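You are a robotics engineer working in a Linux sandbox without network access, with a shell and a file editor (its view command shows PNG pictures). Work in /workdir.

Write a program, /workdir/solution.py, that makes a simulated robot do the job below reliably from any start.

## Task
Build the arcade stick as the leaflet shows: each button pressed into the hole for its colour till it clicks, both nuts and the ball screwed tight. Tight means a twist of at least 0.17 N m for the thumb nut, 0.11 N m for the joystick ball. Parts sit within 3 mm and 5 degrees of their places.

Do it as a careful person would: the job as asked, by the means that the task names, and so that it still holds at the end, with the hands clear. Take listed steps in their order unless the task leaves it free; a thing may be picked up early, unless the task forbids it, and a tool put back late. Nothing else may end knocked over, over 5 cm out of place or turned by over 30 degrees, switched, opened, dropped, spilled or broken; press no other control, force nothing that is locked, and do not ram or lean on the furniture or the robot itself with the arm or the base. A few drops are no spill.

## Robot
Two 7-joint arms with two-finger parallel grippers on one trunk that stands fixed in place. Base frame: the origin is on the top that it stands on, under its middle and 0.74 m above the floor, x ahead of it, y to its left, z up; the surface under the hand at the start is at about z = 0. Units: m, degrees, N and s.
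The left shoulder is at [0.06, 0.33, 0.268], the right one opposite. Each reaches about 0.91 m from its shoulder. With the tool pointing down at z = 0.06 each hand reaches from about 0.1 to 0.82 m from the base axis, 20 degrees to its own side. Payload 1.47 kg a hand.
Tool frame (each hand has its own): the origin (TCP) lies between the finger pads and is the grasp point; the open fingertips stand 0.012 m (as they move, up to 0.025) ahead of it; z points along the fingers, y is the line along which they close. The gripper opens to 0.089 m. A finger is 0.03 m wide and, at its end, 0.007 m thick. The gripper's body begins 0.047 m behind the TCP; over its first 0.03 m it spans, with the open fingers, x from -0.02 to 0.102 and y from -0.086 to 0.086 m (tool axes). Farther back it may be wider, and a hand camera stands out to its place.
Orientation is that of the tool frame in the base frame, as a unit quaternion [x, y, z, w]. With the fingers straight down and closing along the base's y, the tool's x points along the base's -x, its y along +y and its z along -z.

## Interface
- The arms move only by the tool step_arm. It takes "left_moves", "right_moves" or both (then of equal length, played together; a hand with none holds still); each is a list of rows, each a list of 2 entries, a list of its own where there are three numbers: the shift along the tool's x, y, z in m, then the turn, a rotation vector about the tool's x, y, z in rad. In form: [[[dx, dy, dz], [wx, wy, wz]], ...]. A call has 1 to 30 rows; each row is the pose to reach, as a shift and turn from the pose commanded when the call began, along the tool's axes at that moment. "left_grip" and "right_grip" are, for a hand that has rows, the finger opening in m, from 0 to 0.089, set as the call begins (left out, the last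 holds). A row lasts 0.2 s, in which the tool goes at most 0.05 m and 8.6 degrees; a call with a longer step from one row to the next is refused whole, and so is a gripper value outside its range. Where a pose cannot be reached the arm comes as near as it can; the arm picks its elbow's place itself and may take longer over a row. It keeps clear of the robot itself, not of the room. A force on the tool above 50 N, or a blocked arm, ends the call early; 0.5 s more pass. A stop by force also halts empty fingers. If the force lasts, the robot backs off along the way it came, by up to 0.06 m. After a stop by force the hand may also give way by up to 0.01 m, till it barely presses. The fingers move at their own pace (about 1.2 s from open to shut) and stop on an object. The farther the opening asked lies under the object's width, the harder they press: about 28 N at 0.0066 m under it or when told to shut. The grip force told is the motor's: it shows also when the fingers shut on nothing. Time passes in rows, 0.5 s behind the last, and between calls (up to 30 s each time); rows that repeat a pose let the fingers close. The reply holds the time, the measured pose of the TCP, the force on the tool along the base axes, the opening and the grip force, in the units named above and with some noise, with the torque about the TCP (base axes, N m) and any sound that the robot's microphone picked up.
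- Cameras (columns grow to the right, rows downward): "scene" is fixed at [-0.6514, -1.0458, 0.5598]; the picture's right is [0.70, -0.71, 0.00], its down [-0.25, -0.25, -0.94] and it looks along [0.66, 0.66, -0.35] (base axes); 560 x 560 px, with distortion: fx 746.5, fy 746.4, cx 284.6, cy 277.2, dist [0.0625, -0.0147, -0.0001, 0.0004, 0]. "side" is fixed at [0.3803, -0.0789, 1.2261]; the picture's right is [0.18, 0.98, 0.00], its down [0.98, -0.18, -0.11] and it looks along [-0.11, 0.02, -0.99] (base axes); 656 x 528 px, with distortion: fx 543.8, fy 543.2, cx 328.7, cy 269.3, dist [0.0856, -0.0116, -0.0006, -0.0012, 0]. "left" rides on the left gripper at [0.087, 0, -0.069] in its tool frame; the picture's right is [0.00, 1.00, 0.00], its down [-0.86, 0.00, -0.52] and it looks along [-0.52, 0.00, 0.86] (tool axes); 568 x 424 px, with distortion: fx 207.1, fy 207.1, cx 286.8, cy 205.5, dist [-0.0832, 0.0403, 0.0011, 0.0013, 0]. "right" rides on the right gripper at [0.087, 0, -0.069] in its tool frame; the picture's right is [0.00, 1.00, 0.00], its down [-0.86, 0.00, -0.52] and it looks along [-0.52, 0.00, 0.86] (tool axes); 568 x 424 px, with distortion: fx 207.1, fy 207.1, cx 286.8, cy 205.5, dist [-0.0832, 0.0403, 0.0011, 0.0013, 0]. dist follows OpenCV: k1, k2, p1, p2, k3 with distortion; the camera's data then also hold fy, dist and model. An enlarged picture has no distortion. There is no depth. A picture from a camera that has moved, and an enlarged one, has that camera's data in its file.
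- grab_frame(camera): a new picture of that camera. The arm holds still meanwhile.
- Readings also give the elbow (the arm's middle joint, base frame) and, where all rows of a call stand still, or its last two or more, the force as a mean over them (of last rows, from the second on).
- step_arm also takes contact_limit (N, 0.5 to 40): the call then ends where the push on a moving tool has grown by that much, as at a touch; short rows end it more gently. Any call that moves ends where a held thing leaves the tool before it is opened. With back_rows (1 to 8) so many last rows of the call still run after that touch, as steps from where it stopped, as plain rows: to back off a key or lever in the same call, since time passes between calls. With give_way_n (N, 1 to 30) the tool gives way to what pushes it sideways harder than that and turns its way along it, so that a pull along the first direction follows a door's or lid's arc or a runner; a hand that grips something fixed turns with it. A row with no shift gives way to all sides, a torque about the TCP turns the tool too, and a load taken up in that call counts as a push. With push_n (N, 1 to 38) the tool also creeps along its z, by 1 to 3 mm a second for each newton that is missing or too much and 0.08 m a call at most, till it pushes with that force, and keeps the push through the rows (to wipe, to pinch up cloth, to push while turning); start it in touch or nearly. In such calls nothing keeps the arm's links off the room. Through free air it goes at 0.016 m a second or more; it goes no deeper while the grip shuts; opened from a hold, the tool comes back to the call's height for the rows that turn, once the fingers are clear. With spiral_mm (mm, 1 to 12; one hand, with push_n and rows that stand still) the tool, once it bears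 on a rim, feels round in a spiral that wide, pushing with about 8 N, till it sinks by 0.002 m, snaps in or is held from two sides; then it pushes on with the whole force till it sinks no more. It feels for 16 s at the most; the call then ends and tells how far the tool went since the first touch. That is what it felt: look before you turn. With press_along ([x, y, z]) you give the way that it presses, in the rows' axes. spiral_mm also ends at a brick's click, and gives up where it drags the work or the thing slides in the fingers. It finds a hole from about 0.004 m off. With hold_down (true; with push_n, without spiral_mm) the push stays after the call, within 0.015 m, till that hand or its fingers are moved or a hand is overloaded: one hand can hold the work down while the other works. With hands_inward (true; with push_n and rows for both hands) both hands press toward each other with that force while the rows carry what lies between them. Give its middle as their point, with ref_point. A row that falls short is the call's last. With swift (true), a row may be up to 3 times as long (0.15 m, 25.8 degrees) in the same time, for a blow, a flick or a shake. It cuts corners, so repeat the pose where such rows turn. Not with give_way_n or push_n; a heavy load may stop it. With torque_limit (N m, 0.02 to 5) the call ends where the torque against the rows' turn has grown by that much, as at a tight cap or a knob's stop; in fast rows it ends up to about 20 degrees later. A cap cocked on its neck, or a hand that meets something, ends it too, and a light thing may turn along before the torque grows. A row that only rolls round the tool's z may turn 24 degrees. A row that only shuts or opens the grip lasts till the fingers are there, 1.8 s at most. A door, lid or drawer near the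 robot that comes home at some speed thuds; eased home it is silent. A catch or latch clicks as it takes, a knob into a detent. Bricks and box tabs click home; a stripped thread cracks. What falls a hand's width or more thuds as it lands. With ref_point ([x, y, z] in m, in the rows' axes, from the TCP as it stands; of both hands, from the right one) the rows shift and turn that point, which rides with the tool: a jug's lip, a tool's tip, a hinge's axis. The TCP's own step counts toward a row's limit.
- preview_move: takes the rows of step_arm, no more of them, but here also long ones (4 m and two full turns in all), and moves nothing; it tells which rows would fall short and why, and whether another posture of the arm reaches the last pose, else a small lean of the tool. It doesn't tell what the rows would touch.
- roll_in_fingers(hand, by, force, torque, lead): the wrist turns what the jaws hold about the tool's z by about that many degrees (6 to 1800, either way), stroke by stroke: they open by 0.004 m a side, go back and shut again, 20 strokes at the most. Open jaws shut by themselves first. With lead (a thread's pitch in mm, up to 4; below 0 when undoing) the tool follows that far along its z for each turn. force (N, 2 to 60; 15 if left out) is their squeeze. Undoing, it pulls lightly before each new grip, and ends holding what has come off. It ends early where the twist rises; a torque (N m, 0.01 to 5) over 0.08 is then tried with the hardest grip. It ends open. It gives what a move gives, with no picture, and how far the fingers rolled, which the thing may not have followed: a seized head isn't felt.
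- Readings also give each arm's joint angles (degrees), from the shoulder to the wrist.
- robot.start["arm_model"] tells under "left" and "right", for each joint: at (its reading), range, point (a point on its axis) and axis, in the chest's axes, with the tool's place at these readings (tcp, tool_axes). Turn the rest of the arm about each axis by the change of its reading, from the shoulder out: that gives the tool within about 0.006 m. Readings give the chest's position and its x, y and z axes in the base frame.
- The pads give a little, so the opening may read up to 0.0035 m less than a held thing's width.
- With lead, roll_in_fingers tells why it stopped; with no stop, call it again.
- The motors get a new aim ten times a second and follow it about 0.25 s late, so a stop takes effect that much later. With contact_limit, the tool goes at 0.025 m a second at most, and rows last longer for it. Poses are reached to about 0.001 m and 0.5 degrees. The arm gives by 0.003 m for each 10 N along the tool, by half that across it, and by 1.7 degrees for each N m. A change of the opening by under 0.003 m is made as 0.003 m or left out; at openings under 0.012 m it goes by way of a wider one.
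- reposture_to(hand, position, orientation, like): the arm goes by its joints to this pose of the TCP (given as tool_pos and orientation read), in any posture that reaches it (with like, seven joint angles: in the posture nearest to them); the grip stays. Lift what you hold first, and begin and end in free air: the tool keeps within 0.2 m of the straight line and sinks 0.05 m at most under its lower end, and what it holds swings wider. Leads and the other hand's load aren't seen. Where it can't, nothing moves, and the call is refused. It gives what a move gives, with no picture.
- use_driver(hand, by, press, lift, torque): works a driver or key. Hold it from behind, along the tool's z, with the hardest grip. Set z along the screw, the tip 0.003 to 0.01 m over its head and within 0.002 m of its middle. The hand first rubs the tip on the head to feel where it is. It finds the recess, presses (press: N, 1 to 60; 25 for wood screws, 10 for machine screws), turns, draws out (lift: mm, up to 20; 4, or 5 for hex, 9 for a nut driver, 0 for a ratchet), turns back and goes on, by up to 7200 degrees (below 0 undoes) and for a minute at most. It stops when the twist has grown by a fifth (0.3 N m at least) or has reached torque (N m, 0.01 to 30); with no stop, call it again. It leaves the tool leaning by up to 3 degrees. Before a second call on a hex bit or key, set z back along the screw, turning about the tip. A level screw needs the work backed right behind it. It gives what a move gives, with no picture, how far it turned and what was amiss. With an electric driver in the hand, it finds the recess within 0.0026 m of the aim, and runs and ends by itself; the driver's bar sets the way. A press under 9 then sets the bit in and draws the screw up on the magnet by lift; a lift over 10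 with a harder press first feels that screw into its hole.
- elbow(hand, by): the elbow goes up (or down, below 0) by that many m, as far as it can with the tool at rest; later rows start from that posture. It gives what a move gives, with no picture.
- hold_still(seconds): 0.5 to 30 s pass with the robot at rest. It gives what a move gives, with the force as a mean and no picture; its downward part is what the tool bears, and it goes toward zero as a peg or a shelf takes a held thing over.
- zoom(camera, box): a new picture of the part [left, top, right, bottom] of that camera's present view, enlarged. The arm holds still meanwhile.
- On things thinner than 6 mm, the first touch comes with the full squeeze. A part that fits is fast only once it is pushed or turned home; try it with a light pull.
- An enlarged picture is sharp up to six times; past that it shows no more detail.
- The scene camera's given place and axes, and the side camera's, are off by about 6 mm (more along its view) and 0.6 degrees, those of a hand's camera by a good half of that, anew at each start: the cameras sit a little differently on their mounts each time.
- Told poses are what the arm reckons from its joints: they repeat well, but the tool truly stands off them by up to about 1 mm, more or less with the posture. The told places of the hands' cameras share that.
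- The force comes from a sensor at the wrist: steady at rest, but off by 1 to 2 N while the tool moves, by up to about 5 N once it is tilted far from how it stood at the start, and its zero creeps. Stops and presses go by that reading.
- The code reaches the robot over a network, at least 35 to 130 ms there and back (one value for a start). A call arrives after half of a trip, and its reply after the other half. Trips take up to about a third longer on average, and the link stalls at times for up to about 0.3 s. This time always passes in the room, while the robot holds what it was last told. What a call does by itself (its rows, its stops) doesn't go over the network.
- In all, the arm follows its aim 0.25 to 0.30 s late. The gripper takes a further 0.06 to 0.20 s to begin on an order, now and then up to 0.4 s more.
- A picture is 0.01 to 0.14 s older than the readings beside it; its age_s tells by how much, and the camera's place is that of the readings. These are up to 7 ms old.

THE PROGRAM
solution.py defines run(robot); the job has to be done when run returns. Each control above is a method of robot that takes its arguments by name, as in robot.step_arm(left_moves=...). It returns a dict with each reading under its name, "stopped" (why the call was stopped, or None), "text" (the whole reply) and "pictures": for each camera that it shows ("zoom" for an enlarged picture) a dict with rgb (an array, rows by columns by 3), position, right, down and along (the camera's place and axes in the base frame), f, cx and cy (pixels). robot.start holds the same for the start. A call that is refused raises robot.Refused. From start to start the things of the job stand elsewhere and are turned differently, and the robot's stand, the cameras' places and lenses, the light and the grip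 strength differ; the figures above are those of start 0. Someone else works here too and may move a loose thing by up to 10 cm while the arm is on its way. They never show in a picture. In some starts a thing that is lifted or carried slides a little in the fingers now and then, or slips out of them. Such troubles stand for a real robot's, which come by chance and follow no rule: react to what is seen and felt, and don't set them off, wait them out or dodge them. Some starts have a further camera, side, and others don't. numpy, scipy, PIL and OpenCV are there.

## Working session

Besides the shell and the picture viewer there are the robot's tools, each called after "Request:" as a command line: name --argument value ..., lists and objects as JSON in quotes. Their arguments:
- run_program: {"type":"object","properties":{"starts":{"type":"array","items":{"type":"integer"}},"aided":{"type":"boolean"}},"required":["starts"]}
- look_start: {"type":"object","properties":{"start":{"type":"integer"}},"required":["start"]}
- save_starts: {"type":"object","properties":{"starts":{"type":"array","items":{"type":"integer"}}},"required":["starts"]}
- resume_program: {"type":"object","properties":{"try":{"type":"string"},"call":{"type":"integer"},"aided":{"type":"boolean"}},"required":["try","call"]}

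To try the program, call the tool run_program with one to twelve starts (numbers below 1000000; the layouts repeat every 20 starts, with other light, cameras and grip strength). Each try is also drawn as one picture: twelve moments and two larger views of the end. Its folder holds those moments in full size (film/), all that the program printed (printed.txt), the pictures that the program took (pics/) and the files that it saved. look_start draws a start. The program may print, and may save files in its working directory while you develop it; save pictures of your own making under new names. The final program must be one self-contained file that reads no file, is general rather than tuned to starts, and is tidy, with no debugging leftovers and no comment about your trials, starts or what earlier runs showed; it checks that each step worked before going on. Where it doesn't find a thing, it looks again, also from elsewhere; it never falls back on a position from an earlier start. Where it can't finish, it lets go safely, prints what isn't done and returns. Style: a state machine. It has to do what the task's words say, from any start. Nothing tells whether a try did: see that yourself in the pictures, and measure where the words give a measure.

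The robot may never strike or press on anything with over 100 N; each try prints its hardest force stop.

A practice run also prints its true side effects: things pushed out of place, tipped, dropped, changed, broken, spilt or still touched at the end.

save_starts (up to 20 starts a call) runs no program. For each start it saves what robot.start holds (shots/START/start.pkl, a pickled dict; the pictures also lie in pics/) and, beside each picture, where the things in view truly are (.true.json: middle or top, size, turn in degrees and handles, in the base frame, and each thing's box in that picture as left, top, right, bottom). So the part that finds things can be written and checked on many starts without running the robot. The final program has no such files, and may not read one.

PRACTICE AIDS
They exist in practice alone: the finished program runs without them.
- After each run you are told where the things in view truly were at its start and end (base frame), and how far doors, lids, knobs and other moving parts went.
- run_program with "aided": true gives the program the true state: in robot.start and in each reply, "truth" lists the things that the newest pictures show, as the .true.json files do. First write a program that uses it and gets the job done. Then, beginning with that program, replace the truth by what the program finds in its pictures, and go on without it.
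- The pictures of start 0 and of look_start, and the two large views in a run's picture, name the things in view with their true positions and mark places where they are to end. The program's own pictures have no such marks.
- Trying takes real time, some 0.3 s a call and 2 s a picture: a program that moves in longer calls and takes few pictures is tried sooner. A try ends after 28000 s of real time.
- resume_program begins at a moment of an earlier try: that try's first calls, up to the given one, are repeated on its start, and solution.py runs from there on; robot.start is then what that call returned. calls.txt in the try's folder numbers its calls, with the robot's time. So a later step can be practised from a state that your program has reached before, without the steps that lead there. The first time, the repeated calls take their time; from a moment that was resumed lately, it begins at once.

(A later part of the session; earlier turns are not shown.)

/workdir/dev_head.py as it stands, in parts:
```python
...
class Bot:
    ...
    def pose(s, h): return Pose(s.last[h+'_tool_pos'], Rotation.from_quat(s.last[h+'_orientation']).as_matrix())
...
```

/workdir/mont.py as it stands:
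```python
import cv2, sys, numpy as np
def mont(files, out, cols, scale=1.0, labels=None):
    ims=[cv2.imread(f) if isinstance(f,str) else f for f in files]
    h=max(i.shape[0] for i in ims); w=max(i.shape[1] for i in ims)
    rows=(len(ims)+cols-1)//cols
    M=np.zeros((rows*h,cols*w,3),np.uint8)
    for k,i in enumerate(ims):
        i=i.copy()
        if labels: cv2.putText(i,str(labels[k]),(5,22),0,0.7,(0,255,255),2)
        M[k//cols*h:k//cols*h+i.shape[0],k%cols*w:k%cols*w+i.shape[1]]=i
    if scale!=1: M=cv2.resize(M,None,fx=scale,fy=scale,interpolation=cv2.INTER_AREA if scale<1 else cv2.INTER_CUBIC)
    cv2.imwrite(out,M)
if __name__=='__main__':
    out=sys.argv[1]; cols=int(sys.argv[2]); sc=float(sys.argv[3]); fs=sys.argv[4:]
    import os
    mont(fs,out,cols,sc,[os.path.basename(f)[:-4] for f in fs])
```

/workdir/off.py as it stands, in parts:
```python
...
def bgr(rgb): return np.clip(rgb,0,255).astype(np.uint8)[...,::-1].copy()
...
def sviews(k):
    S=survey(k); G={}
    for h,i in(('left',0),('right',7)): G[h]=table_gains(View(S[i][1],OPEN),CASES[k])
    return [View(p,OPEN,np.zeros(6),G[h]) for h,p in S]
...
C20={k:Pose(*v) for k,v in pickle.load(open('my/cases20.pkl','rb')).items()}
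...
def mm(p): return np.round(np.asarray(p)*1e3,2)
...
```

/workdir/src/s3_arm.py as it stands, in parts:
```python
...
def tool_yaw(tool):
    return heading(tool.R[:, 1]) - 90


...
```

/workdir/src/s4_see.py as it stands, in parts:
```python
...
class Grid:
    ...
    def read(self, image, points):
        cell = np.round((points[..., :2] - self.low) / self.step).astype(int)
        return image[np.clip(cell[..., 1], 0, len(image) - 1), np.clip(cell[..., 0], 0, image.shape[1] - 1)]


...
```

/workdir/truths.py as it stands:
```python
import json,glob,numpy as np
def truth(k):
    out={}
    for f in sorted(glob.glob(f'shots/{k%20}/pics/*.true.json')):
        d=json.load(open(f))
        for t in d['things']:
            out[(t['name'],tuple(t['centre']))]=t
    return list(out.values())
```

```bash
cd /workdir; cat build.py dev.py off.py t2.py
```

```text
"""build.py [exp|dev|final] [run_dir call]: concatenates the sources into solution.py"""
import sys,glob,pickle,base64,zlib,os
mode=sys.argv[1]
parts=sorted(glob.glob('src/s[1-6]*.py' if mode=='exp' else 'src/s*.py'))+(['exp.py'] if mode=='exp' else [])+([] if mode=='final' else ['dev.py'])
s=''.join(open(f).read() for f in parts)
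if len(sys.argv)>2:
    d=sys.argv[2]; st={'call':int(sys.argv[3])}
    first=[f for f in sorted(glob.glob('runs/*_start'+d.rstrip('/').split('_start')[1]+'/start.pkl'))][0]
    start=pickle.load(open(first,'rb')); start['pictures']={h:start['pictures'][h] for h in('left','right')}
    for p in start['pictures'].values(): p['rgb']=p['rgb']*0
    st['start']=start
    for f in glob.glob(d+'/state*.pkl'):
        pass
    f=f'{d}/state{int(sys.argv[3]):04d}.pkl'
    if os.path.exists(f): st['state']=open(f,'rb').read()
    s=s.replace('STATE = None','STATE = pickle.loads(zlib.decompress(base64.b64decode(%r)))'%base64.b64encode(zlib.compress(pickle.dumps(st))))
open('solution.py','w').write(s); compile(s,'solution.py','exec'); print(len(s.split('\n')),'lines')


# ---- development wrapper (not part of the final program)
import pickle, base64, zlib, traceback
STATE = None
class Logged:
    def __init__(s, robot):
        s._r = robot; s.Refused = robot.Refused; s.start = dict(robot.start); s.n = 0; s.f = open('log.txt', 'w'); s.t = s.start.get('t', 0)
        if STATE:
            first = STATE['start']; s.n = STATE['call']
            s.start = {**first, **{k: v for k, v in s.start.items() if k != 'pictures'}, 'pictures': first['pictures']}
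        global LOG; LOG = s
    def note(s, *a):
        print(*a, file=s.f); s.f.flush()
    def __getattr__(s, name):
        def call(**k):
            s.n += 1
            h = k.get('hand') or k.get('camera') or ('left' if 'left_moves' in k else 'right')
            opts = {a: (round(b, 4) if isinstance(b, float) else b) for a, b in k.items() if a not in ('hand', 'camera', 'left_moves', 'right_moves', 'position', 'orientation', 'like', 'box')}
            try: r = getattr(s._r, name)(**k)
            except s.Refused as e:
                s.note(f'#{s.n} {name} {h} REFUSED {e}'); raise
            s.t = r.get('t', s.t)
            if name in ('grab_frame', 'zoom'):
                p = dict(r['pictures']['zoom' if name == 'zoom' else h]); del p['rgb']; p['hand'] = h; p['width'] = s.last[h+'_width']
                s.note(f'#{s.n} {s.t:.0f}s {name} {h}')
                PICS[s.n] = p
                cv2.imwrite(f'p{s.n:04d}.png', r['pictures']['zoom' if name == 'zoom' else h]['rgb'][..., ::-1])
                return r
            extra = [l for l in r['text'].split('\n') if not l.startswith(('left_', 'right_', 'chest', 't:', 'left joints', 'right joints'))]
            if h+'_tool_pos' in r:
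                s.last = r
                f = lambda v, d: ','.join(f'{x:.{d}f}' for x in v)
                s.note(f"#{s.n} {s.t:.0f}s {name[:4]} {h[0]} {opts or ''} p {f(np.array(r[h+'_tool_pos'])*1e3, 1)} q {f(r[h+'_joint angles'], 0)} F {f(r[h+'_ft_force'], 1)} T {f(r[h+'_torque'], 2)} w {r[h+'_width']*1e3:.1f}/{r[h+'_finger_force']:.0f}", *[e.replace('the force on the tool changed by as much as was asked', 'TOUCH').split('; the commanded pose')[0] for e in (extra or [r['stopped'] or ''])])
            else: s.note(f'#{s.n} {name} {h}', *extra)
            return r
        return call
PICS = {}
def note(*a): LOG.note('>>', *a)
np.set_printoptions(suppress=True)
def mm(p): return np.round(np.asarray(p)*1e3, 2)
def show(T): return f'{mm(T.p)} yaw {T.yaw:.2f} tilt {T.tilt:.2f}'
_run = run
def run(robot):
    r = Logged(robot); r.last = r.start
    if not STATE: pickle.dump({k: v for k, v in robot.start.items() if k != 'truth'}, open('start.pkl', 'wb'))
    try: _run(r)
    except Exception: print(traceback.format_exc()[-900:]); r.note(traceback.format_exc())
    finally: pickle.dump(PICS, open('pics.pkl', 'wb'))
import json,glob,os,pickle
for f in sorted(glob.glob('src/s[1-6]*.py')): exec(compile(open(f).read(),f,'exec'))
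from mont import mont
from truths import truth
def pic(f):
    p=json.load(open(f[:-4]+'.json')); p['rgb']=cv2.imread(f)[...,::-1].copy(); return p
SURV={int(d.split('start')[1]):d for d in sorted(glob.glob('runs/009_*')+glob.glob('runs/010_*'))}
def survey(k): return [(os.path.basename(f)[4:-4],pic(f)) for f in sorted(glob.glob(SURV[k]+'/pics/*.png')) if not os.path.basename(f).startswith('000')]
def bgr(rgb): return np.clip(rgb,0,255).astype(np.uint8)[...,::-1].copy()
CASES={k:Pose(*v) for k,v in pickle.load(open('my/cases.pkl','rb')).items()}
def sviews(k):
    S=survey(k); G={}
    for h,i in(('left',0),('right',7)): G[h]=table_gains(View(S[i][1],OPEN),CASES[k])
    return [View(p,OPEN,np.zeros(6),G[h]) for h,p in S]
def tr(k,name): return [t for t in truth(k) if name in t['name']]
def draw(view,pose,groups,reach=1e-3,blockers=(),s=2):
    im=cv2.resize(bgr(view.rgb),None,fx=s,fy=s,interpolation=cv2.INTER_CUBIC)
    m=match_edges(view,pose,groups,reach,blockers)
    for p,q,f in zip(view.project(pose(m.points)),m.pixels,m.found):
        cv2.circle(im,tuple(np.int32(((p+.5)*s-.5)*16)),20,(0,255,255),-1,cv2.LINE_AA,4)
        if f: cv2.circle(im,tuple(np.int32(((q+.5)*s-.5)*16)),14,(255,0,255),-1,cv2.LINE_AA,4)
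    return im
C20={k:Pose(*v) for k,v in pickle.load(open('my/cases20.pkl','rb')).items()}
_s=pickle.load(open('shots/5/start.pkl','rb')); _chest=Pose(_s['chest position'],np.array(_s['chest axes']).T)
ch={h:Chain(_s['arm_model'][h],_chest) for h in('left','right')}
def rpic(run,n):
    p=dict(pickle.load(open(f'runs/{run}/pics.pkl','rb'))[n]); p['rgb']=cv2.imread(f'runs/{run}/p{n:04d}.png')[...,::-1].copy(); return p
M25={'right':np.r_[np.array([1.72,-.5,.35])*MM,np.radians([.17,.14,-.18])],'left':np.r_[np.array([2.49,-5.79,-2.45])*MM,np.radians([-.26,.3,.18])]}
G25={'right':np.array([1.31,1.38,1.47]),'left':np.array([1.36,1.45,1.58])}
def rview(run,n,M=M25,G=G25):
    p=rpic(run,n); return View(p,p['width'],M[p['hand']],G[p['hand']])
def mm(p): return np.round(np.asarray(p)*1e3,2)
def show(T): return f'{mm(T.p)} yaw {T.yaw:.2f} tilt {T.tilt:.2f}'
np.set_printoptions(suppress=True,linewidth=170)
def dims(make,p0,views,pose,free=(1,1,.3),reach=(3,2,1.2,.8),prior=3.):
    """fit shape parameters p (mm) and the place; make(p) -> model"""
    x=np.r_[p0,0,0,0].astype(float); n=len(p0); x0=x.copy()
    for r in reach:
        P=pose.shifted(x[n:]*MM); eyes=[P.inverse()(v.pose.p) for v in views]
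        ms=[match_edges(v,P,make(x[:n])(e),r*MM) for v,e in zip(views,eyes)]
        def err(y):
            Q=pose.shifted(y[n:]*MM); out=[]
            for v,e,m in zip(views,eyes,ms):
                pts=np.concatenate([g.points for g in make(y[:n])(e)])
                if len(pts)<=m.index.max(): return np.full(N,1e3)
                out.append((np.sum((v.project(Q(pts[m.index]))-m.pixels)*m.normals,1)/m.scale*1e3)[m.found]/.1)
            return np.concatenate(out+[(y[:n]-x0[:n])/prior,y[n:]/np.array(free)/3])
        N=sum(m.found.sum() for m in ms)+len(x)
        x=least_squares(err,x,loss='soft_l1',diff_step=None).x
    return x[:n].round(2),pose.shifted(x[n:]*MM),np.median(np.abs(err(x)))*.1
exec(open('off.py').read())
import time,sys
LEVELS=np.array([0,10,20,30,40,50,65,80,100,125,150,200])*MM
def bare(view):
    rgb=cv2.GaussianBlur(view.rgb,(0,0),.8); c=chroma(rgb)
    wood=(c[...,0]>.115)&(c[...,0]<.30)&(np.abs(c[...,1]-.008)<.03)&(rgb.mean(-1)>25)
    h,w=wood.shape; px=np.stack(np.meshgrid(np.arange(0,w,4),np.arange(0,h,4)),-1)+1.5
    ok=cv2.resize(np.uint8(view.sees(view.on_plane(px,0))),(w,h),interpolation=cv2.INTER_NEAREST)
    return cv2.morphologyEx(np.uint8(wood)&cv2.erode(ok,disc(4)),cv2.MORPH_OPEN,disc(2))
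def heights(views,grid):
    H=np.full(grid.xy.shape[:2],.35)
    for v in views:
        m=bare(v)
        for z in LEVELS:
            px=np.float32(v.project(grid.points(z)))
            free=cv2.remap(m,px[...,0],px[...,1],cv2.INTER_NEAREST)>0
            H[free]=np.minimum(H[free],z)
    return H
ims=[]
for k in (21,24,25,29,31,38):
    V=sviews(k); g=Grid((-.25,-.9),(.85,.75),5*MM); t=time.time(); H=heights(V,g); print(k,time.time()-t)
    im=cv2.applyColorMap(np.uint8(np.clip(H/.2,0,1)**.7*255),cv2.COLORMAP_JET)
    rgb=[];
    for v in V:
        c,s=g.picture(v,0); d=np.linalg.norm(g.points()-v.pose.p,axis=-1)+~s*9; rgb.append((d,c))
    best=np.argmin([d for d,c in rgb],0); M=np.take_along_axis(np.array([c for d,c in rgb]),best[None,...,None],0)[0]
    for x in (bgr(M),im): ims.append(cv2.resize(x.transpose(1,0,2)[::-1,::-1].copy(),None,fx=1.3,fy=1.3))
mont(ims,'my/a.png',4)
```

```bash
cd /workdir; cat exph.py; echo ------; cat exp1.py; echo -----; cat exp_full1.py; cat truths.py; python3 -c "
from truths import truth
for t in truth(0): print(t)
" | cut -c1-260
```

```text
def go(a, T, like=None):
    a.reposture(T, a.chain.upright(T) if like is None else like)
def travel(a, T, z=.2):
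    if a.aim.p[2] < z-.002: a.move(a.aim.raised(z-a.aim.p[2]))
    H = T.raised(max(0, z-T.p[2])); go(a, H)
    if H.p[2] > T.p[2]+1e-4: a.move(T)
def corners(T, solid):
    return T(np.concatenate([solid.ring(z).points for z in (solid.z0, solid.z1)]))
def pgrip(A, B, lean=45, depth=10.5*MM):
    A, B = np.array([*A, 0])*MM, np.array([*B, 0])*MM; d = gap(A, B)
    return tool_at((A+B)/2-UP*depth, heading(B-A)+90, lean) @ Pose([.015, 0, -fingertips(d-.03)]), d
def bestyaw(a, poses_of, yaws):
    def m(y):
        qs = [a.chain.upright(T) for T in poses_of(y)]
        return max(999 if q is None else abs(q[6]) for q in qs)
    return min(yaws, key=m)
def setup(robot):
    L, R = Arm(robot, 'left'), Arm(robot, 'right')
    R.mount = np.r_[np.array([1.72, -.5, .35])*MM, np.radians([.17, .14, -.18])]; R.gains = np.array([1.31, 1.38, 1.47])
    L.mount = np.r_[np.array([2.49, -5.79, -2.45])*MM, np.radians([-.26, .3, .18])]; L.gains = np.array([1.36, 1.45, 1.58])
    return L, R, {L: L.polar(-5, .38, .33), R: R.polar(-65, .38, .33)}, flat(.25, -.1, 0, -90.2)
def inhand(a, model, G, views, sigma=freedom((3, .7, 2), (.5, 3, .5))):
    """fit in a frame with the tool's yaw"""
    g = a.tool @ G.inverse(); Y = flat(0, 0, 0, tool_yaw(G))
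    f = fit_model(lambda eye: [Edges(Y.inverse()(e.points), e.tangents @ Y.R, e.outward @ Y.R, e.contrast, e.valid) for e in model(Y(eye))], g @ Y, views, sigma, 3*MM)
    E = (g @ Y).inverse() @ f.pose; note('held', mm(E.p), np.degrees(rotation_vector(E.R)).round(2), round(f.support, 2), f.count)
    return (f.pose @ Y.inverse()).inverse() @ a.tool
def see_panel(a, P, v, blockers=()):
    f = fit_model(panel_model, P, v, freedom((3, 3, 2), (0, 0, 1)), 2.5*MM, blockers); note('panel', show(f.pose), round(f.support, 2), f.count); return f.pose
def fetch(a, name, model, solid, P, tips, width, opening, yaw=None, sig=freedom((5, 5, 2), (0, 0, 0)), squeeze=0):
    yaw = heading(P.p-a.base)+180 if yaw is None else yaw
    P = flat(*P.p, yaw); G = tool_at(UP*(tips*MM+fingertips(width*MM)), 0)
    a.grip(opening*MM); travel(a, (P @ G).raised(.09)); a.look(); z = a.zoom(corners(P, solid), 15*MM)
    f = fit_model(model, P, [z], sig); note(name, show(f.pose), round(f.support, 2), f.count); P = f.pose
    a.move((P @ G).raised(.035)); z = a.zoom(corners(P, solid), 10*MM)
    f = fit_model(model, P, [z], sig, 2*MM); note(name, show(f.pose), round(f.support, 2), f.count); P = f.pose
    a.move(P @ G, contact_limit=8); a.grip(squeeze); a.move(a.aim.raised(.04)); z = a.zoom(corners(a.tool @ G.inverse(), solid), 10*MM)
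    return inhand(a, model, G, [z])
def bring(a, model, solid, G, panel, at, z, yaw=None, blockers=()):
    """hover with the part's foot at z over the panel; returns seat (panel level) and G"""
    p = panel(np.array([*at, 0])*MM); yaw = heading(p-a.base)+180 if yaw is None else yaw
    travel(a, flat(*p, yaw).raised(z+.03) @ G); v = a.look(); H = a.tool @ G.inverse()
    panel = see_panel(a, panel, [v], [(H, [solid])]+list(blockers))
    seat = flat(*panel(np.array([*at, 0])*MM), yaw); a.move(seat.raised(z) @ G); H = a.tool @ G.inverse()
    v = a.look(); zz = a.zoom(np.vstack([corners(H, solid), corners(seat, solid)]), 10*MM); G = inhand(a, model, G, [zz])
    panel = see_panel(a, panel, [v, zz], [(H, [solid])]+list(blockers))
    return flat(*panel(np.array([*at, 0])*MM), yaw), G
def where(a, G, seat):
    note('foot', mm(seat.inverse()((a.tool @ G.inverse()).p)))
def pick(a, name, model, solid, P, tips, width, opening, hue, hz, **k):
    for _ in range(3):
        try: return fetch(a, name, model, solid, P, tips, width, opening, **k)
        except Trouble as e:
            note('TROUBLE', str(e)[:100]); a.line(a.aim.raised(.06), grip=.06)
            c = [p for p, l, w in patches(a.look(), hue, hz*MM) if gap(p.p, P.p) < .08 and l < .06]
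            if c: P = flat(*min(c, key=lambda p: gap(p.p, P.p)).p[:2], P.p[2])
def roll(a, **k):
    r = a.call('roll_in_fingers', hand=a.name, **k); a.aim = a.tool; return r
------
def run(robot):
    L, R, park, case = setup(robot); panel = flat(.251, -.1006, .0503, -89.9); a = R
    solid = cylinder(0, 0, 35, 0, 34); G = tool_at(UP*(8*MM+fingertips(.034)), 0)
    a.grip(.044); H = a.tool @ G.inverse(); f = fit_model(ball_model, H, [a.zoom(corners(H, solid), 10*MM)], freedom((3, 3, 2), (0, 0, 0))); note('ball', show(f.pose), f.support)
    a.move(flat(*f.pose.p, H.yaw) @ G)
    for k in range(3):
        r = roll(a, by=1800, torque=.17, lead=1)
        f = fit_model(ball_model, a.tool @ G.inverse(), [a.zoom(corners(a.tool @ G.inverse(), solid), 15*MM)], freedom((3, 3, 2), (0, 0, 0))); note('ball', show(f.pose), f.support)
        if 'twist' in r['text']: break
    a.grip(.05); a.move(a.aim.raised(.04))
    def button(P, hue, size, at, how):
        model = button_model(size, hue); solid = cylinder(0, 0, size+3.4, 0, 31)
        G0 = tool_at(UP*(25*MM+fingertips((size-6)*MM)), 0)
        pick(a, 'button', model, solid, P, 25, size-6, 45, hue, 25)
        seat, G = bring(a, model, solid, G0, panel, at, .004, yaw=180)
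        G = inhand(a, model, G0, [a.zoom(corners(seat, solid), 15*MM)], freedom((3, .7, 1), (0, 0, 0)))
        a.move(seat.raised(.002) @ G); a.line(seat.raised(-.024) @ G, contact_limit=6); where(a, G, seat); a.zoom(corners(seat, solid), 15*MM)
        if how == 'steps':
            T = a.aim
            for k in range(1, 30):
                a.play([T.raised(-k*.001)]*2)
                if a.reading('ft_force')[2] > 36: break
        elif how == 'limit':
            a.line(seat.raised(-.04) @ G, contact_limit=38)
        else: a.play([a.aim]*12, push_n=38)
        where(a, G, seat); a.zoom(corners(seat, solid), 15*MM); a.aim = a.tool
        a.line(a.aim.raised(.004), contact_limit=3); where(a, G, seat)
        a.grip(.03); a.line(a.aim.raised(.04)); a.zoom(corners(seat, solid), 15*MM)
    def press(at):
        seat = flat(*panel(np.array([*at, 0])*MM), 180); a.grip(0); T = seat @ tool_at(UP*(.010+fingertips(0)), 0)
        travel(a, T.raised(.01)); a.line(T.raised(-.01), contact_limit=3); note('top', mm(a.tool.p-T.p)); a.play([a.aim]*10, push_n=38); note('top', mm(a.tool.p-T.p)); a.line(T.raised(.03))
    for job in (lambda: button(flat(.375, -.195), 'teal', 30, (99, 14), 'steps'), lambda: button(flat(.469, -.296), 'purple', 30, (61, -20), 'limit'), lambda: button(flat(.234, -.59), 'purple', 30, (23, -20), 'push'),
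                lambda: press((61, 20)), lambda: press((23, 20)), lambda: press(START_AT), lambda: press((99, 14))):
        try: job()
        except Exception as e: note('FAILED', repr(e)[:200])
-----

def go(a, T, like=None):
    a.reposture(T, a.chain.upright(T) if like is None else like)
def travel(a, T, z=.17):
    if a.aim.p[2] < z-.002: a.move(a.aim.raised(z-a.aim.p[2]))
    H = T.raised(max(0, z-T.p[2])); go(a, H)
    if H.p[2] > T.p[2]+1e-4: a.move(T)
def corners(T, solid):
    return T(np.concatenate([solid.ring(z).points for z in (solid.z0, solid.z1)]))
def pgrip(A, B, lean=45, depth=8*MM):
    A, B = np.array([*A, 0])*MM, np.array([*B, 0])*MM; d = gap(A, B)
    return tool_at((A+B)/2-UP*depth, heading(B-A)+90, lean) @ Pose([.015, 0, -fingertips(d-.03)]), d
def bestyaw(a, poses_of, yaws):
    def m(y):
        qs = [a.chain.upright(T) for T in poses_of(y)]
        return max(999 if q is None else abs(q[6]) for q in qs)
    return min(yaws, key=m)
def run(robot):
    L, R = Arm(robot, 'left'), Arm(robot, 'right')
    for a in (R, L):
        a.move(Pose(a.polar(heading(a.aim.p-a.base), min(0.38, gap(a.aim.p, a.base)), 0.33).p, a.aim.R))
    park = {L: L.polar(-5, .38, .33), R: R.polar(-65, .38, .33)}
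    go(R, park[R]); go(L, L.polar(-65, .36, .33, 0, 22)); case = find_case(L.look())
    for a in (L, R):
        d = case.p-a.base; r = np.clip(gap(case.p, a.base), .27, .56); vs = []
        for turn, z in ((0, .24), (120, .24), (60, .15), (-60, .15), (-120, .24)):
            go(a, a.polar(heading(d), r, z, turn)); vs.append(a.look())
        a.mount, case = measure_mount(vs, case); a.gains = table_gains(vs[0], case)
        note(a.name, 'mount', mm(a.mount[:3]), np.degrees(a.mount[3:]).round(2), show(case), a.gains)
        go(a, park[a])
    # board
    a = L; travel(a, tool_at([.448, .173, .16], 90)); v = a.look(); f = find_board(v); note('board', show(f.pose), f.support)
    z = a.zoom(corners(f.pose, CARD), 8*MM); f = best_fit(board_model, either_way(f.pose), [z], freedom((5, 5, 5), (5, 5, 3)), 3*MM); note('board', show(f.pose), f.support)
    B = f.pose; goal = case @ flat(.04, 0, RAIL_Z*MM)
    g = lambda y: tool_at(UP*(4*MM+fingertips(.016)), y)
    y = bestyaw(a, lambda y: [B @ g(y), goal @ g(y)], (0, 180)); G = g(y)
    a.grip(.034); travel(a, (B @ G).nudged([0, 0, -.05, 0, 0, 0])); v = a.look(); z = a.zoom(corners(B, CARD), 8*MM)
    f = fit_model(board_model, B, [z], freedom((5, 5, 5), (5, 5, 3)), 3*MM); note('board', show(f.pose), f.support); B = f.pose
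    a.move(B @ G, contact_limit=8); a.grip(0); a.move(a.aim.raised(.05))
    travel(a, (goal @ G).raised(.05)); v = a.look()
    f = fit_model(board_model, a.tool @ G.inverse(), [v], freedom((3, 3, 3), (3, 3, 3)), 3*MM); G2 = f.pose.inverse() @ a.tool
    note('held', show(G2 @ G.inverse()), f.support)
    c = fit_model(case_model, case, [v], freedom((3, 3, 3), (0, 0, 1)), 2*MM, [(f.pose, [CARD, BLOCK])]); note('case', show(c.pose), c.support, c.count)
    goal = c.pose @ flat(.04, 0, RAIL_Z*MM)
    a.move((goal @ G2).raised(.016)); a.look(); a.line((goal @ G2).raised(-.004), contact_limit=5); note('seat', mm((a.tool @ G2.inverse()).p-goal.p))
    a.grip(.03); a.move(a.aim.raised(.08)); a.look(); travel(a, park[a])
    # joystick
    a = R; J = flat(.407, .025, 0, 130); goal = case @ flat(-.085, -.008, FLOOR_Z*MM)
    g = lambda y: tool_at(UP*(20*MM+fingertips(.054)), y)
    y = bestyaw(a, lambda y: [J @ g(y)], (0, 90, 180, 270)); G = g(y)
    a.grip(.075); travel(a, (J @ G).raised(.11)); a.look(); z = a.zoom(corners(J, BODY), 25*MM)
    f = fit_model(joystick_model, J, [z], freedom((5, 5, 5), (0, 0, 5))); note('joy', show(f.pose), f.support); J = f.pose
    a.move((J @ G).raised(.05)); a.look(); a.zoom(corners(J, BODY), 25*MM)
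    a.move(J @ G, contact_limit=8); a.grip(0); a.move(a.aim.raised(.05))
    y2 = bestyaw(a, lambda y: [goal @ g(y)], (0, 180)); goal = goal @ flat(0, 0, 0, y2-y)
    travel(a, (goal @ G).raised(.05)); v = a.look(); H = a.tool @ G.inverse(); z = a.zoom(corners(H, BODY), 15*MM)
    f = fit_model(joystick_model, H, [z], freedom((3, 3, 3), (2, 2, 2)), 3*MM); G2 = f.pose.inverse() @ a.tool; note('held', show(G2 @ G.inverse()), f.support)
    c = fit_model(case_model, case, [v], freedom((3, 3, 3), (0, 0, 1)), 2*MM, [(H, [BODY]), (case @ flat(.04, 0, RAIL_Z*MM), [CARD, BLOCK])]); note('case', show(c.pose), c.support, c.count)
    goal = c.pose @ flat(-.085, -.008, FLOOR_Z*MM, y2-y)
    a.move((goal @ G2).raised(.014)); a.look(); a.zoom(corners(goal, BODY), 15*MM); a.line((goal @ G2).raised(-.004), contact_limit=6); note('seat', mm((a.tool @ G2.inverse()).p-goal.p))
    a.grip(.066); a.move(a.aim.raised(.1)); a.look()
    # panel
    P = flat(.226, .211, .028, -100); G, d = pgrip((-15, 5), (61, -20)); goal = case.raised(PANEL_Z*MM)
    note([None if q is None else q.round() for q in (a.chain.upright(P @ G), a.chain.upright(goal @ G))])
    a.grip(d-.007); travel(a, (goal @ G).raised(.07), .2); v = a.look()
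    c = fit_model(case_model, case, [v], freedom((3, 3, 3), (0, 0, 1)), 2*MM, [(case @ flat(-.085, -.008, .008), [BODY]), (case @ flat(.04, 0, RAIL_Z*MM), [CARD, BLOCK])]); note('case', show(c.pose), c.support, c.count)
    goal = c.pose.raised(PANEL_Z*MM)
    travel(a, (P @ G).raised(.06), .2); v = a.look()
    f = fit_model(panel_model, P, [v], freedom((5, 5, 5), (0, 0, 3))); note('panel', show(f.pose), f.support); P = f.pose
    a.move((P @ G).raised(.015)); a.move(P @ G, contact_limit=6); a.grip(0); a.grip(0); a.move(a.aim.raised(.08), .06)
    def held():
        v = a.look(); f = fit_model(panel_model, a.tool @ G.inverse(), [v], freedom((4, 4, 4), (4, 4, 3))); G2 = f.pose.inverse() @ a.tool
        note('held', show(G @ G2.inverse()), f.support); return G2
    G2 = held(); a.move((goal @ G2).raised(.058), .1); G2 = held(); a.move((goal @ G2).raised(.016), .05); G2 = held(); a.move((goal @ G2).raised(.014), .05)
    a.line((goal @ G2).raised(-.004), contact_limit=5); note('seat', mm((a.tool @ G2.inverse()).p-goal.p)); held()
    a.grip(d-.012); a.move(a.aim.raised(.09)); a.look()
    pickle.dump((L.mount, R.mount, L.gains, R.gains, case.p, case.R), open('cal.pkl', 'wb'))
import json,glob,numpy as np
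def truth(k):
    out={}
    for f in sorted(glob.glob(f'shots/{k%20}/pics/*.true.json')):
        d=json.load(open(f))
        for t in d['things']:
            out[(t['name'],tuple(t['centre']))]=t
    return list(out.values())
{'name': 'circuit board', 'centre': [0.506, 0.297, 0.017], 'size': [0.144, 0.076, 0.014], 'yaw': -131.0, 'tilt': 8, 'foot_top_z': [0.0, 0.034], 'box': [496, 342, 545, 386]}
{'name': 'joystick unit', 'centre': [0.477, -0.035, 0.039], 'size': [0.054, 0.054, 0.078], 'yaw': -14.0, 'tilt': 0, 'foot_top_z': [0.0, 0.078], 'box': [346, 356, 372, 383]}
{'name': 'button panel', 'centre': [0.27, 0.296, 0.026], 'size': [0.28, 0.16, 0.004], 'yaw': -108.0, 'tilt': 0, 'foot_top_z': [0.024, 0.028], 'box': [420, 205, 556, 293]}
{'name': 'shaft sleeve', 'centre': [0.459, -0.187, 0.023], 'size': [0.014, 0.014, 0.03], 'yaw': -28.0, 'tilt': 0, 'foot_top_z': [0.008, 0.038], 'box': [285, 370, 292, 378]}
{'name': 'dust washer', 'centre': [0.454, -0.425, 0.019], 'size': [0.038, 0.038, 0.002], 'yaw': -90.0, 'tilt': 0, 'foot_top_z': [0.018, 0.021], 'box': [171, 384, 189, 402]}
{'name': 'thumb nut', 'centre': [0.3, -0.307, 0.007], 'size': [0.025, 0.025, 0.013], 'yaw': 4.0, 'tilt': 0, 'foot_top_z': [0.0, 0.013], 'box': [218, 307, 230, 318]}
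{'name': 'thumb nut', 'centre': [0.377, -0.319, 0.007], 'size': [0.025, 0.025, 0.013], 'yaw': -135.0, 'tilt': 0, 'foot_top_z': [0.0, 0.013], 'box': [218, 342, 230, 353]}
{'name': 'orange arcade button', 'centre': [0.351, -0.532, 0.015], 'size': [0.033, 0.033, 0.031], 'yaw': -153.0, 'tilt': 0, 'foot_top_z': [0.0, 0.031], 'box': [114, 347, 133, 363]}
{'name': 'teal arcade button', 'centre': [0.132, 0.022, 0.015], 'size': [0.033, 0.033, 0.031], 'yaw': -54.0, 'tilt': 0, 'foot_top_z': [0.0, 0.031], 'box': [346, 205, 361, 220]}
{'name': 'white arcade button', 'centre': [0.135, -0.065, 0.015], 'size': [0.033, 0.033, 0.031], 'yaw': -141.0, 'tilt': 0, 'foot_top_z': [0.0, 0.031], 'box': [309, 213, 324, 228]}
{'name': 'purple arcade button', 'centre': [0.175, -0.239, 0.015], 'size': [0.033, 0.033, 0.031], 'yaw': -50.0, 'tilt': 0, 'foot_top_z': [0.0, 0.031], 'box': [236, 244, 251, 259]}
{'name': 'teal arcade button', 'centre': [0.388, -0.26, 0.015], 'size': [0.033, 0.033, 0.031], 'yaw': 61.0, 'tilt': 0, 'foot_top_z': [0.0, 0.031], 'box': [243, 340, 258, 356]}
{'name': 'purple arcade button', 'centre': [0.151, -0.55, 0.015], 'size': [0.033, 0.033, 0.031], 'yaw': 78.0, 'tilt': 0, 'foot_top_z': [0.0, 0.031], 'box': [93, 259, 111, 275]}
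{'name': 'orange arcade button', 'centre': [0.623, -0.377, 0.015], 'size': [0.033, 0.033, 0.031], 'yaw': -5.0, 'tilt': 0, 'foot_top_z': [0.0, 0.031], 'box': [206, 460, 223, 478]}
{'name': 'white arcade button', 'centre': [0.171, -0.451, 0.015], 'size': [0.033, 0.033, 0.031], 'yaw': -15.0, 'tilt': 0, 'foot_top_z': [0.0, 0.031], 'box': [141, 260, 157, 275]}
{'name': 'start button', 'centre': [0.428, -0.108, 0.015], 'size': [0.027, 0.027, 0.031], 'yaw': -42.0, 'tilt': 0, 'foot_top_z': [0.0, 0.031], 'box': [316, 347, 328, 360]}
```

View /workdir/start0/pics/000_side.png

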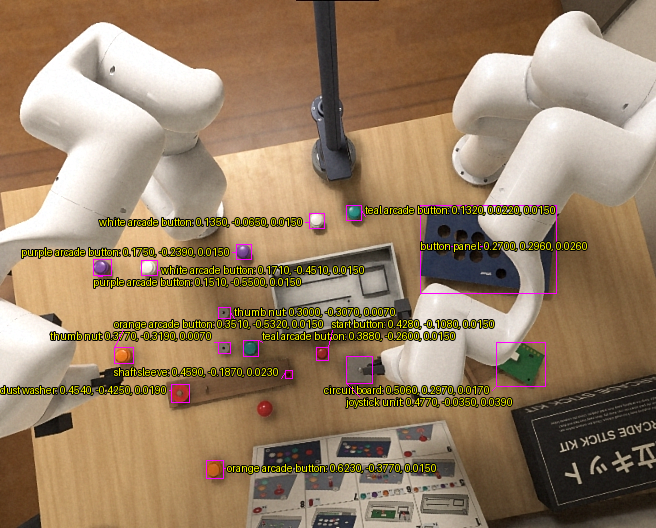

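View /workdir/my/leaf.png

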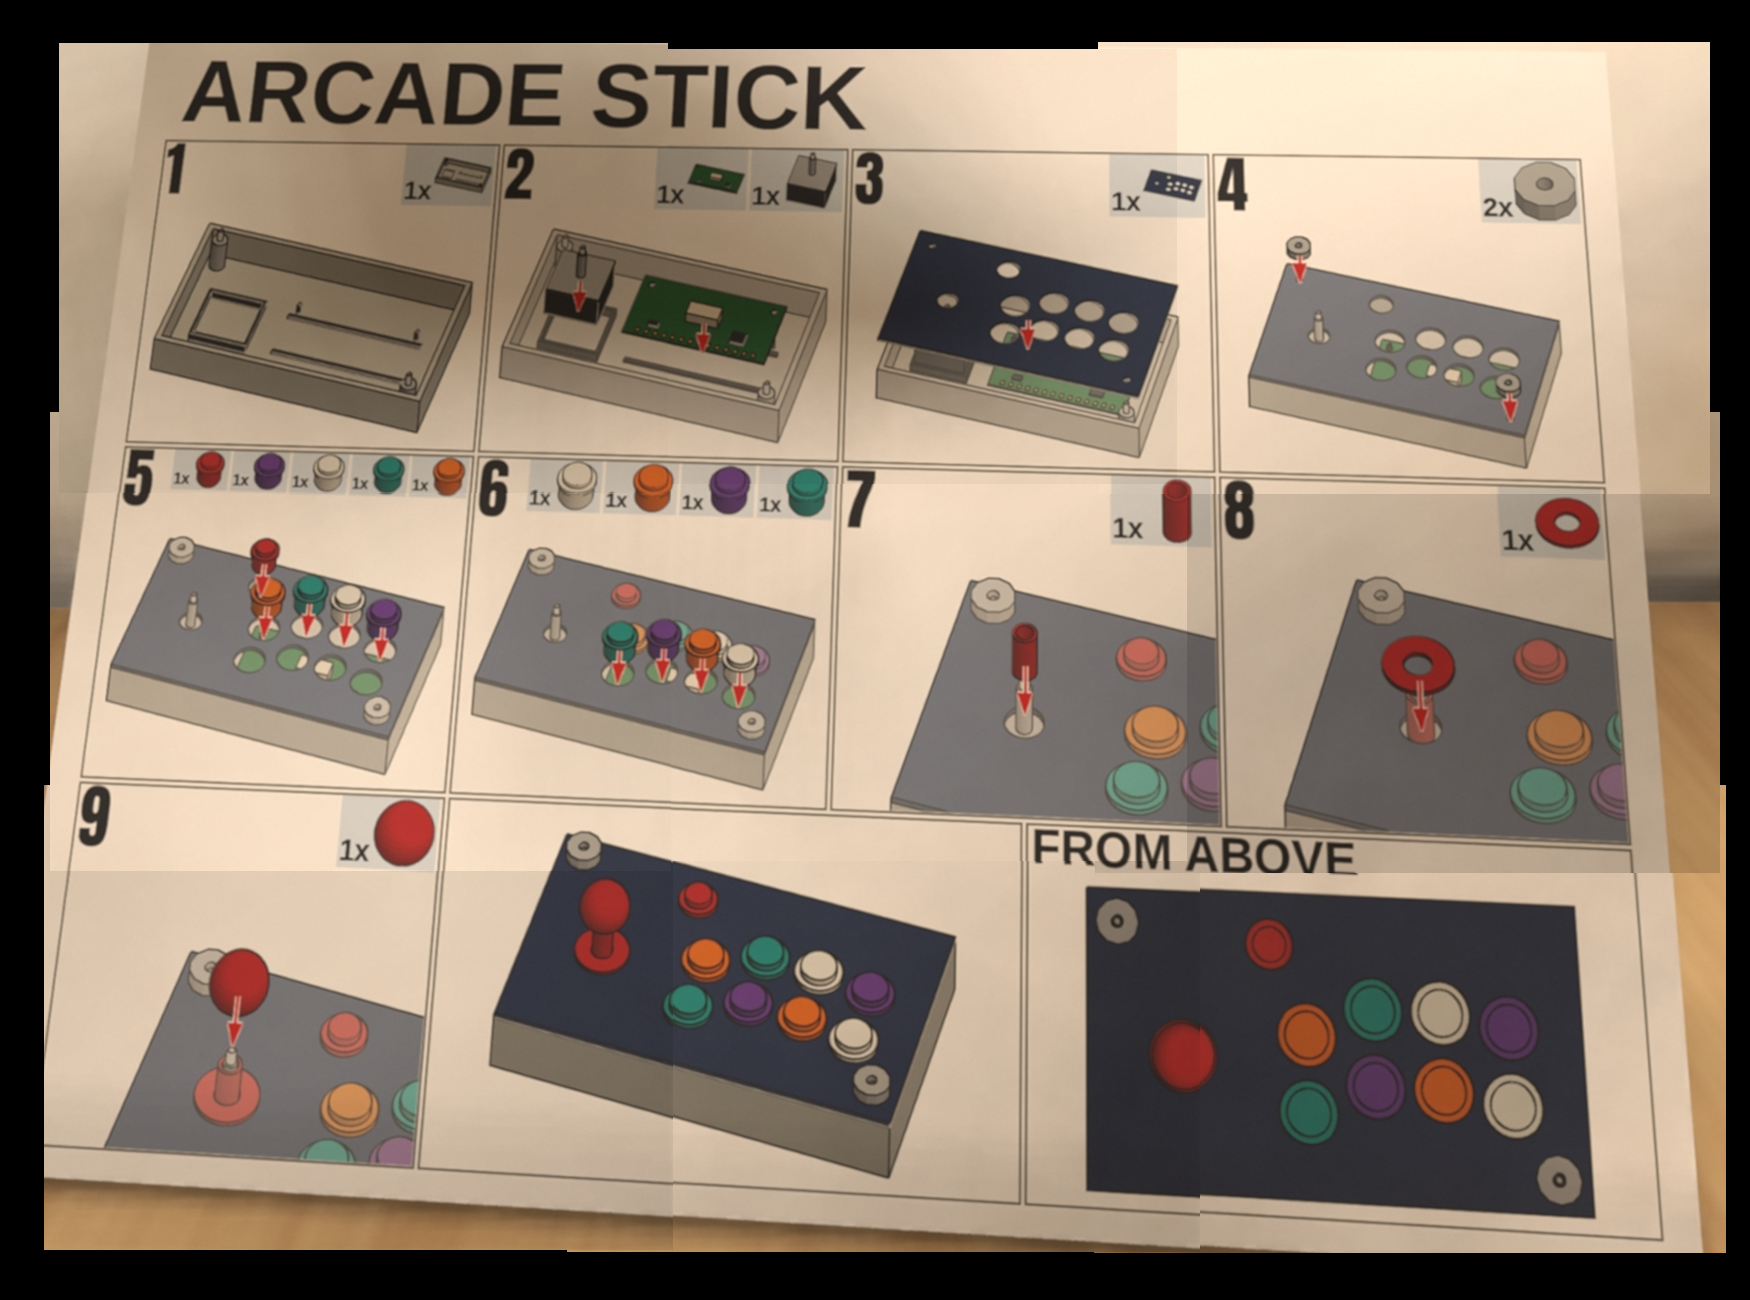

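```bash
cd /workdir; cat > t1.py <<'E'
exec(open('off.py').read())
V=sviews(24); print(len(V))
mont([bgr(v.rgb) for v in V],'my/a.png',3,labels=[str(i) for i in range(len(V))])
for v in V: print(mm(v.pose.p), round(tool_yaw(v.tool)))
for k in range(20):
    print(k, mm(C20[k].p)[:2].round(), *[f"{t['name'].split()[-1][:5]}({t['centre'][0]*1e3:.0f},{t['centre'][1]*1e3:.0f},{t['yaw']:.0f})" for t in truth(k) if t['name'] in('circuit board','joystick unit','button panel')])
E
python3 t1.py
```

```text
9
[234.8 -45.9 427.2] -245
[399.6  93.8 426.7] -215
[473.1 295.1 427. ] -185
[  24.7 -744.   425.6] 85
[ 326.7 -647.3  425.7] -230
[ 468.1 -402.7  425.7] -190
[ 417.7 -123.6  426.5] -150
[214.4  54.2 426.3] -112
[399.5 568.3 426.8] -145
0 [300. -50.] board(506,297,-131) unit(477,-35,-14) panel(270,296,-108)
1 [250. 200.] board(395,528,116) unit(397,295,-102) panel(195,543,-101)
2 [300. 250.] board(479,474,-164) unit(514,357,-65) panel(219,598,-81)
3 [250. 200.] board(465,527,108) unit(393,164,-8) panel(212,552,-70)
4 [300. 250.] board(489,525,111) unit(453,208,-101) panel(189,596,-75)
5 [ 250. -100.] board(448,173,166) unit(407,25,130) panel(226,211,-100)
6 [250. 200.] board(405,496,113) unit(447,241,-99) panel(166,554,-89)
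7 [300.  50.] board(481,465,87) unit(434,92,-170) panel(247,396,-98)
8 [300. 150.] board(521,458,-77) unit(482,231,-74) panel(277,496,-115)
9 [ 300. -250.] board(503,7,26) unit(439,-192,86) panel(232,90,-110)
10 [250. 200.] board(399,414,0) unit(409,209,52) panel(193,525,-92)
11 [ 250. -200.] board(416,-20,97) unit(443,-178,-157) panel(244,136,-100)
12 [300. 100.] board(510,417,86) unit(510,215,5) panel(255,452,-73)
13 [300. 150.] board(496,359,-76) unit(484,128,-139) panel(298,502,-98)
14 [300. 250.] board(461,596,-105) unit(487,308,-7) panel(219,571,-75)
15 [300. 250.] board(512,326,-73) unit(443,190,136) panel(203,596,-68)
16 [300. 150.] board(474,466,111) unit(465,169,-28) panel(223,476,-83)
17 [300. 150.] board(507,458,179) unit(135,96,3) panel(305,497,-100)
18 [300. 150.] board(476,302,128) unit(439,111,39) panel(255,505,-74)
19 [300. 150.] board(425,487,110) unit(501,170,63) panel(259,487,-86)
```

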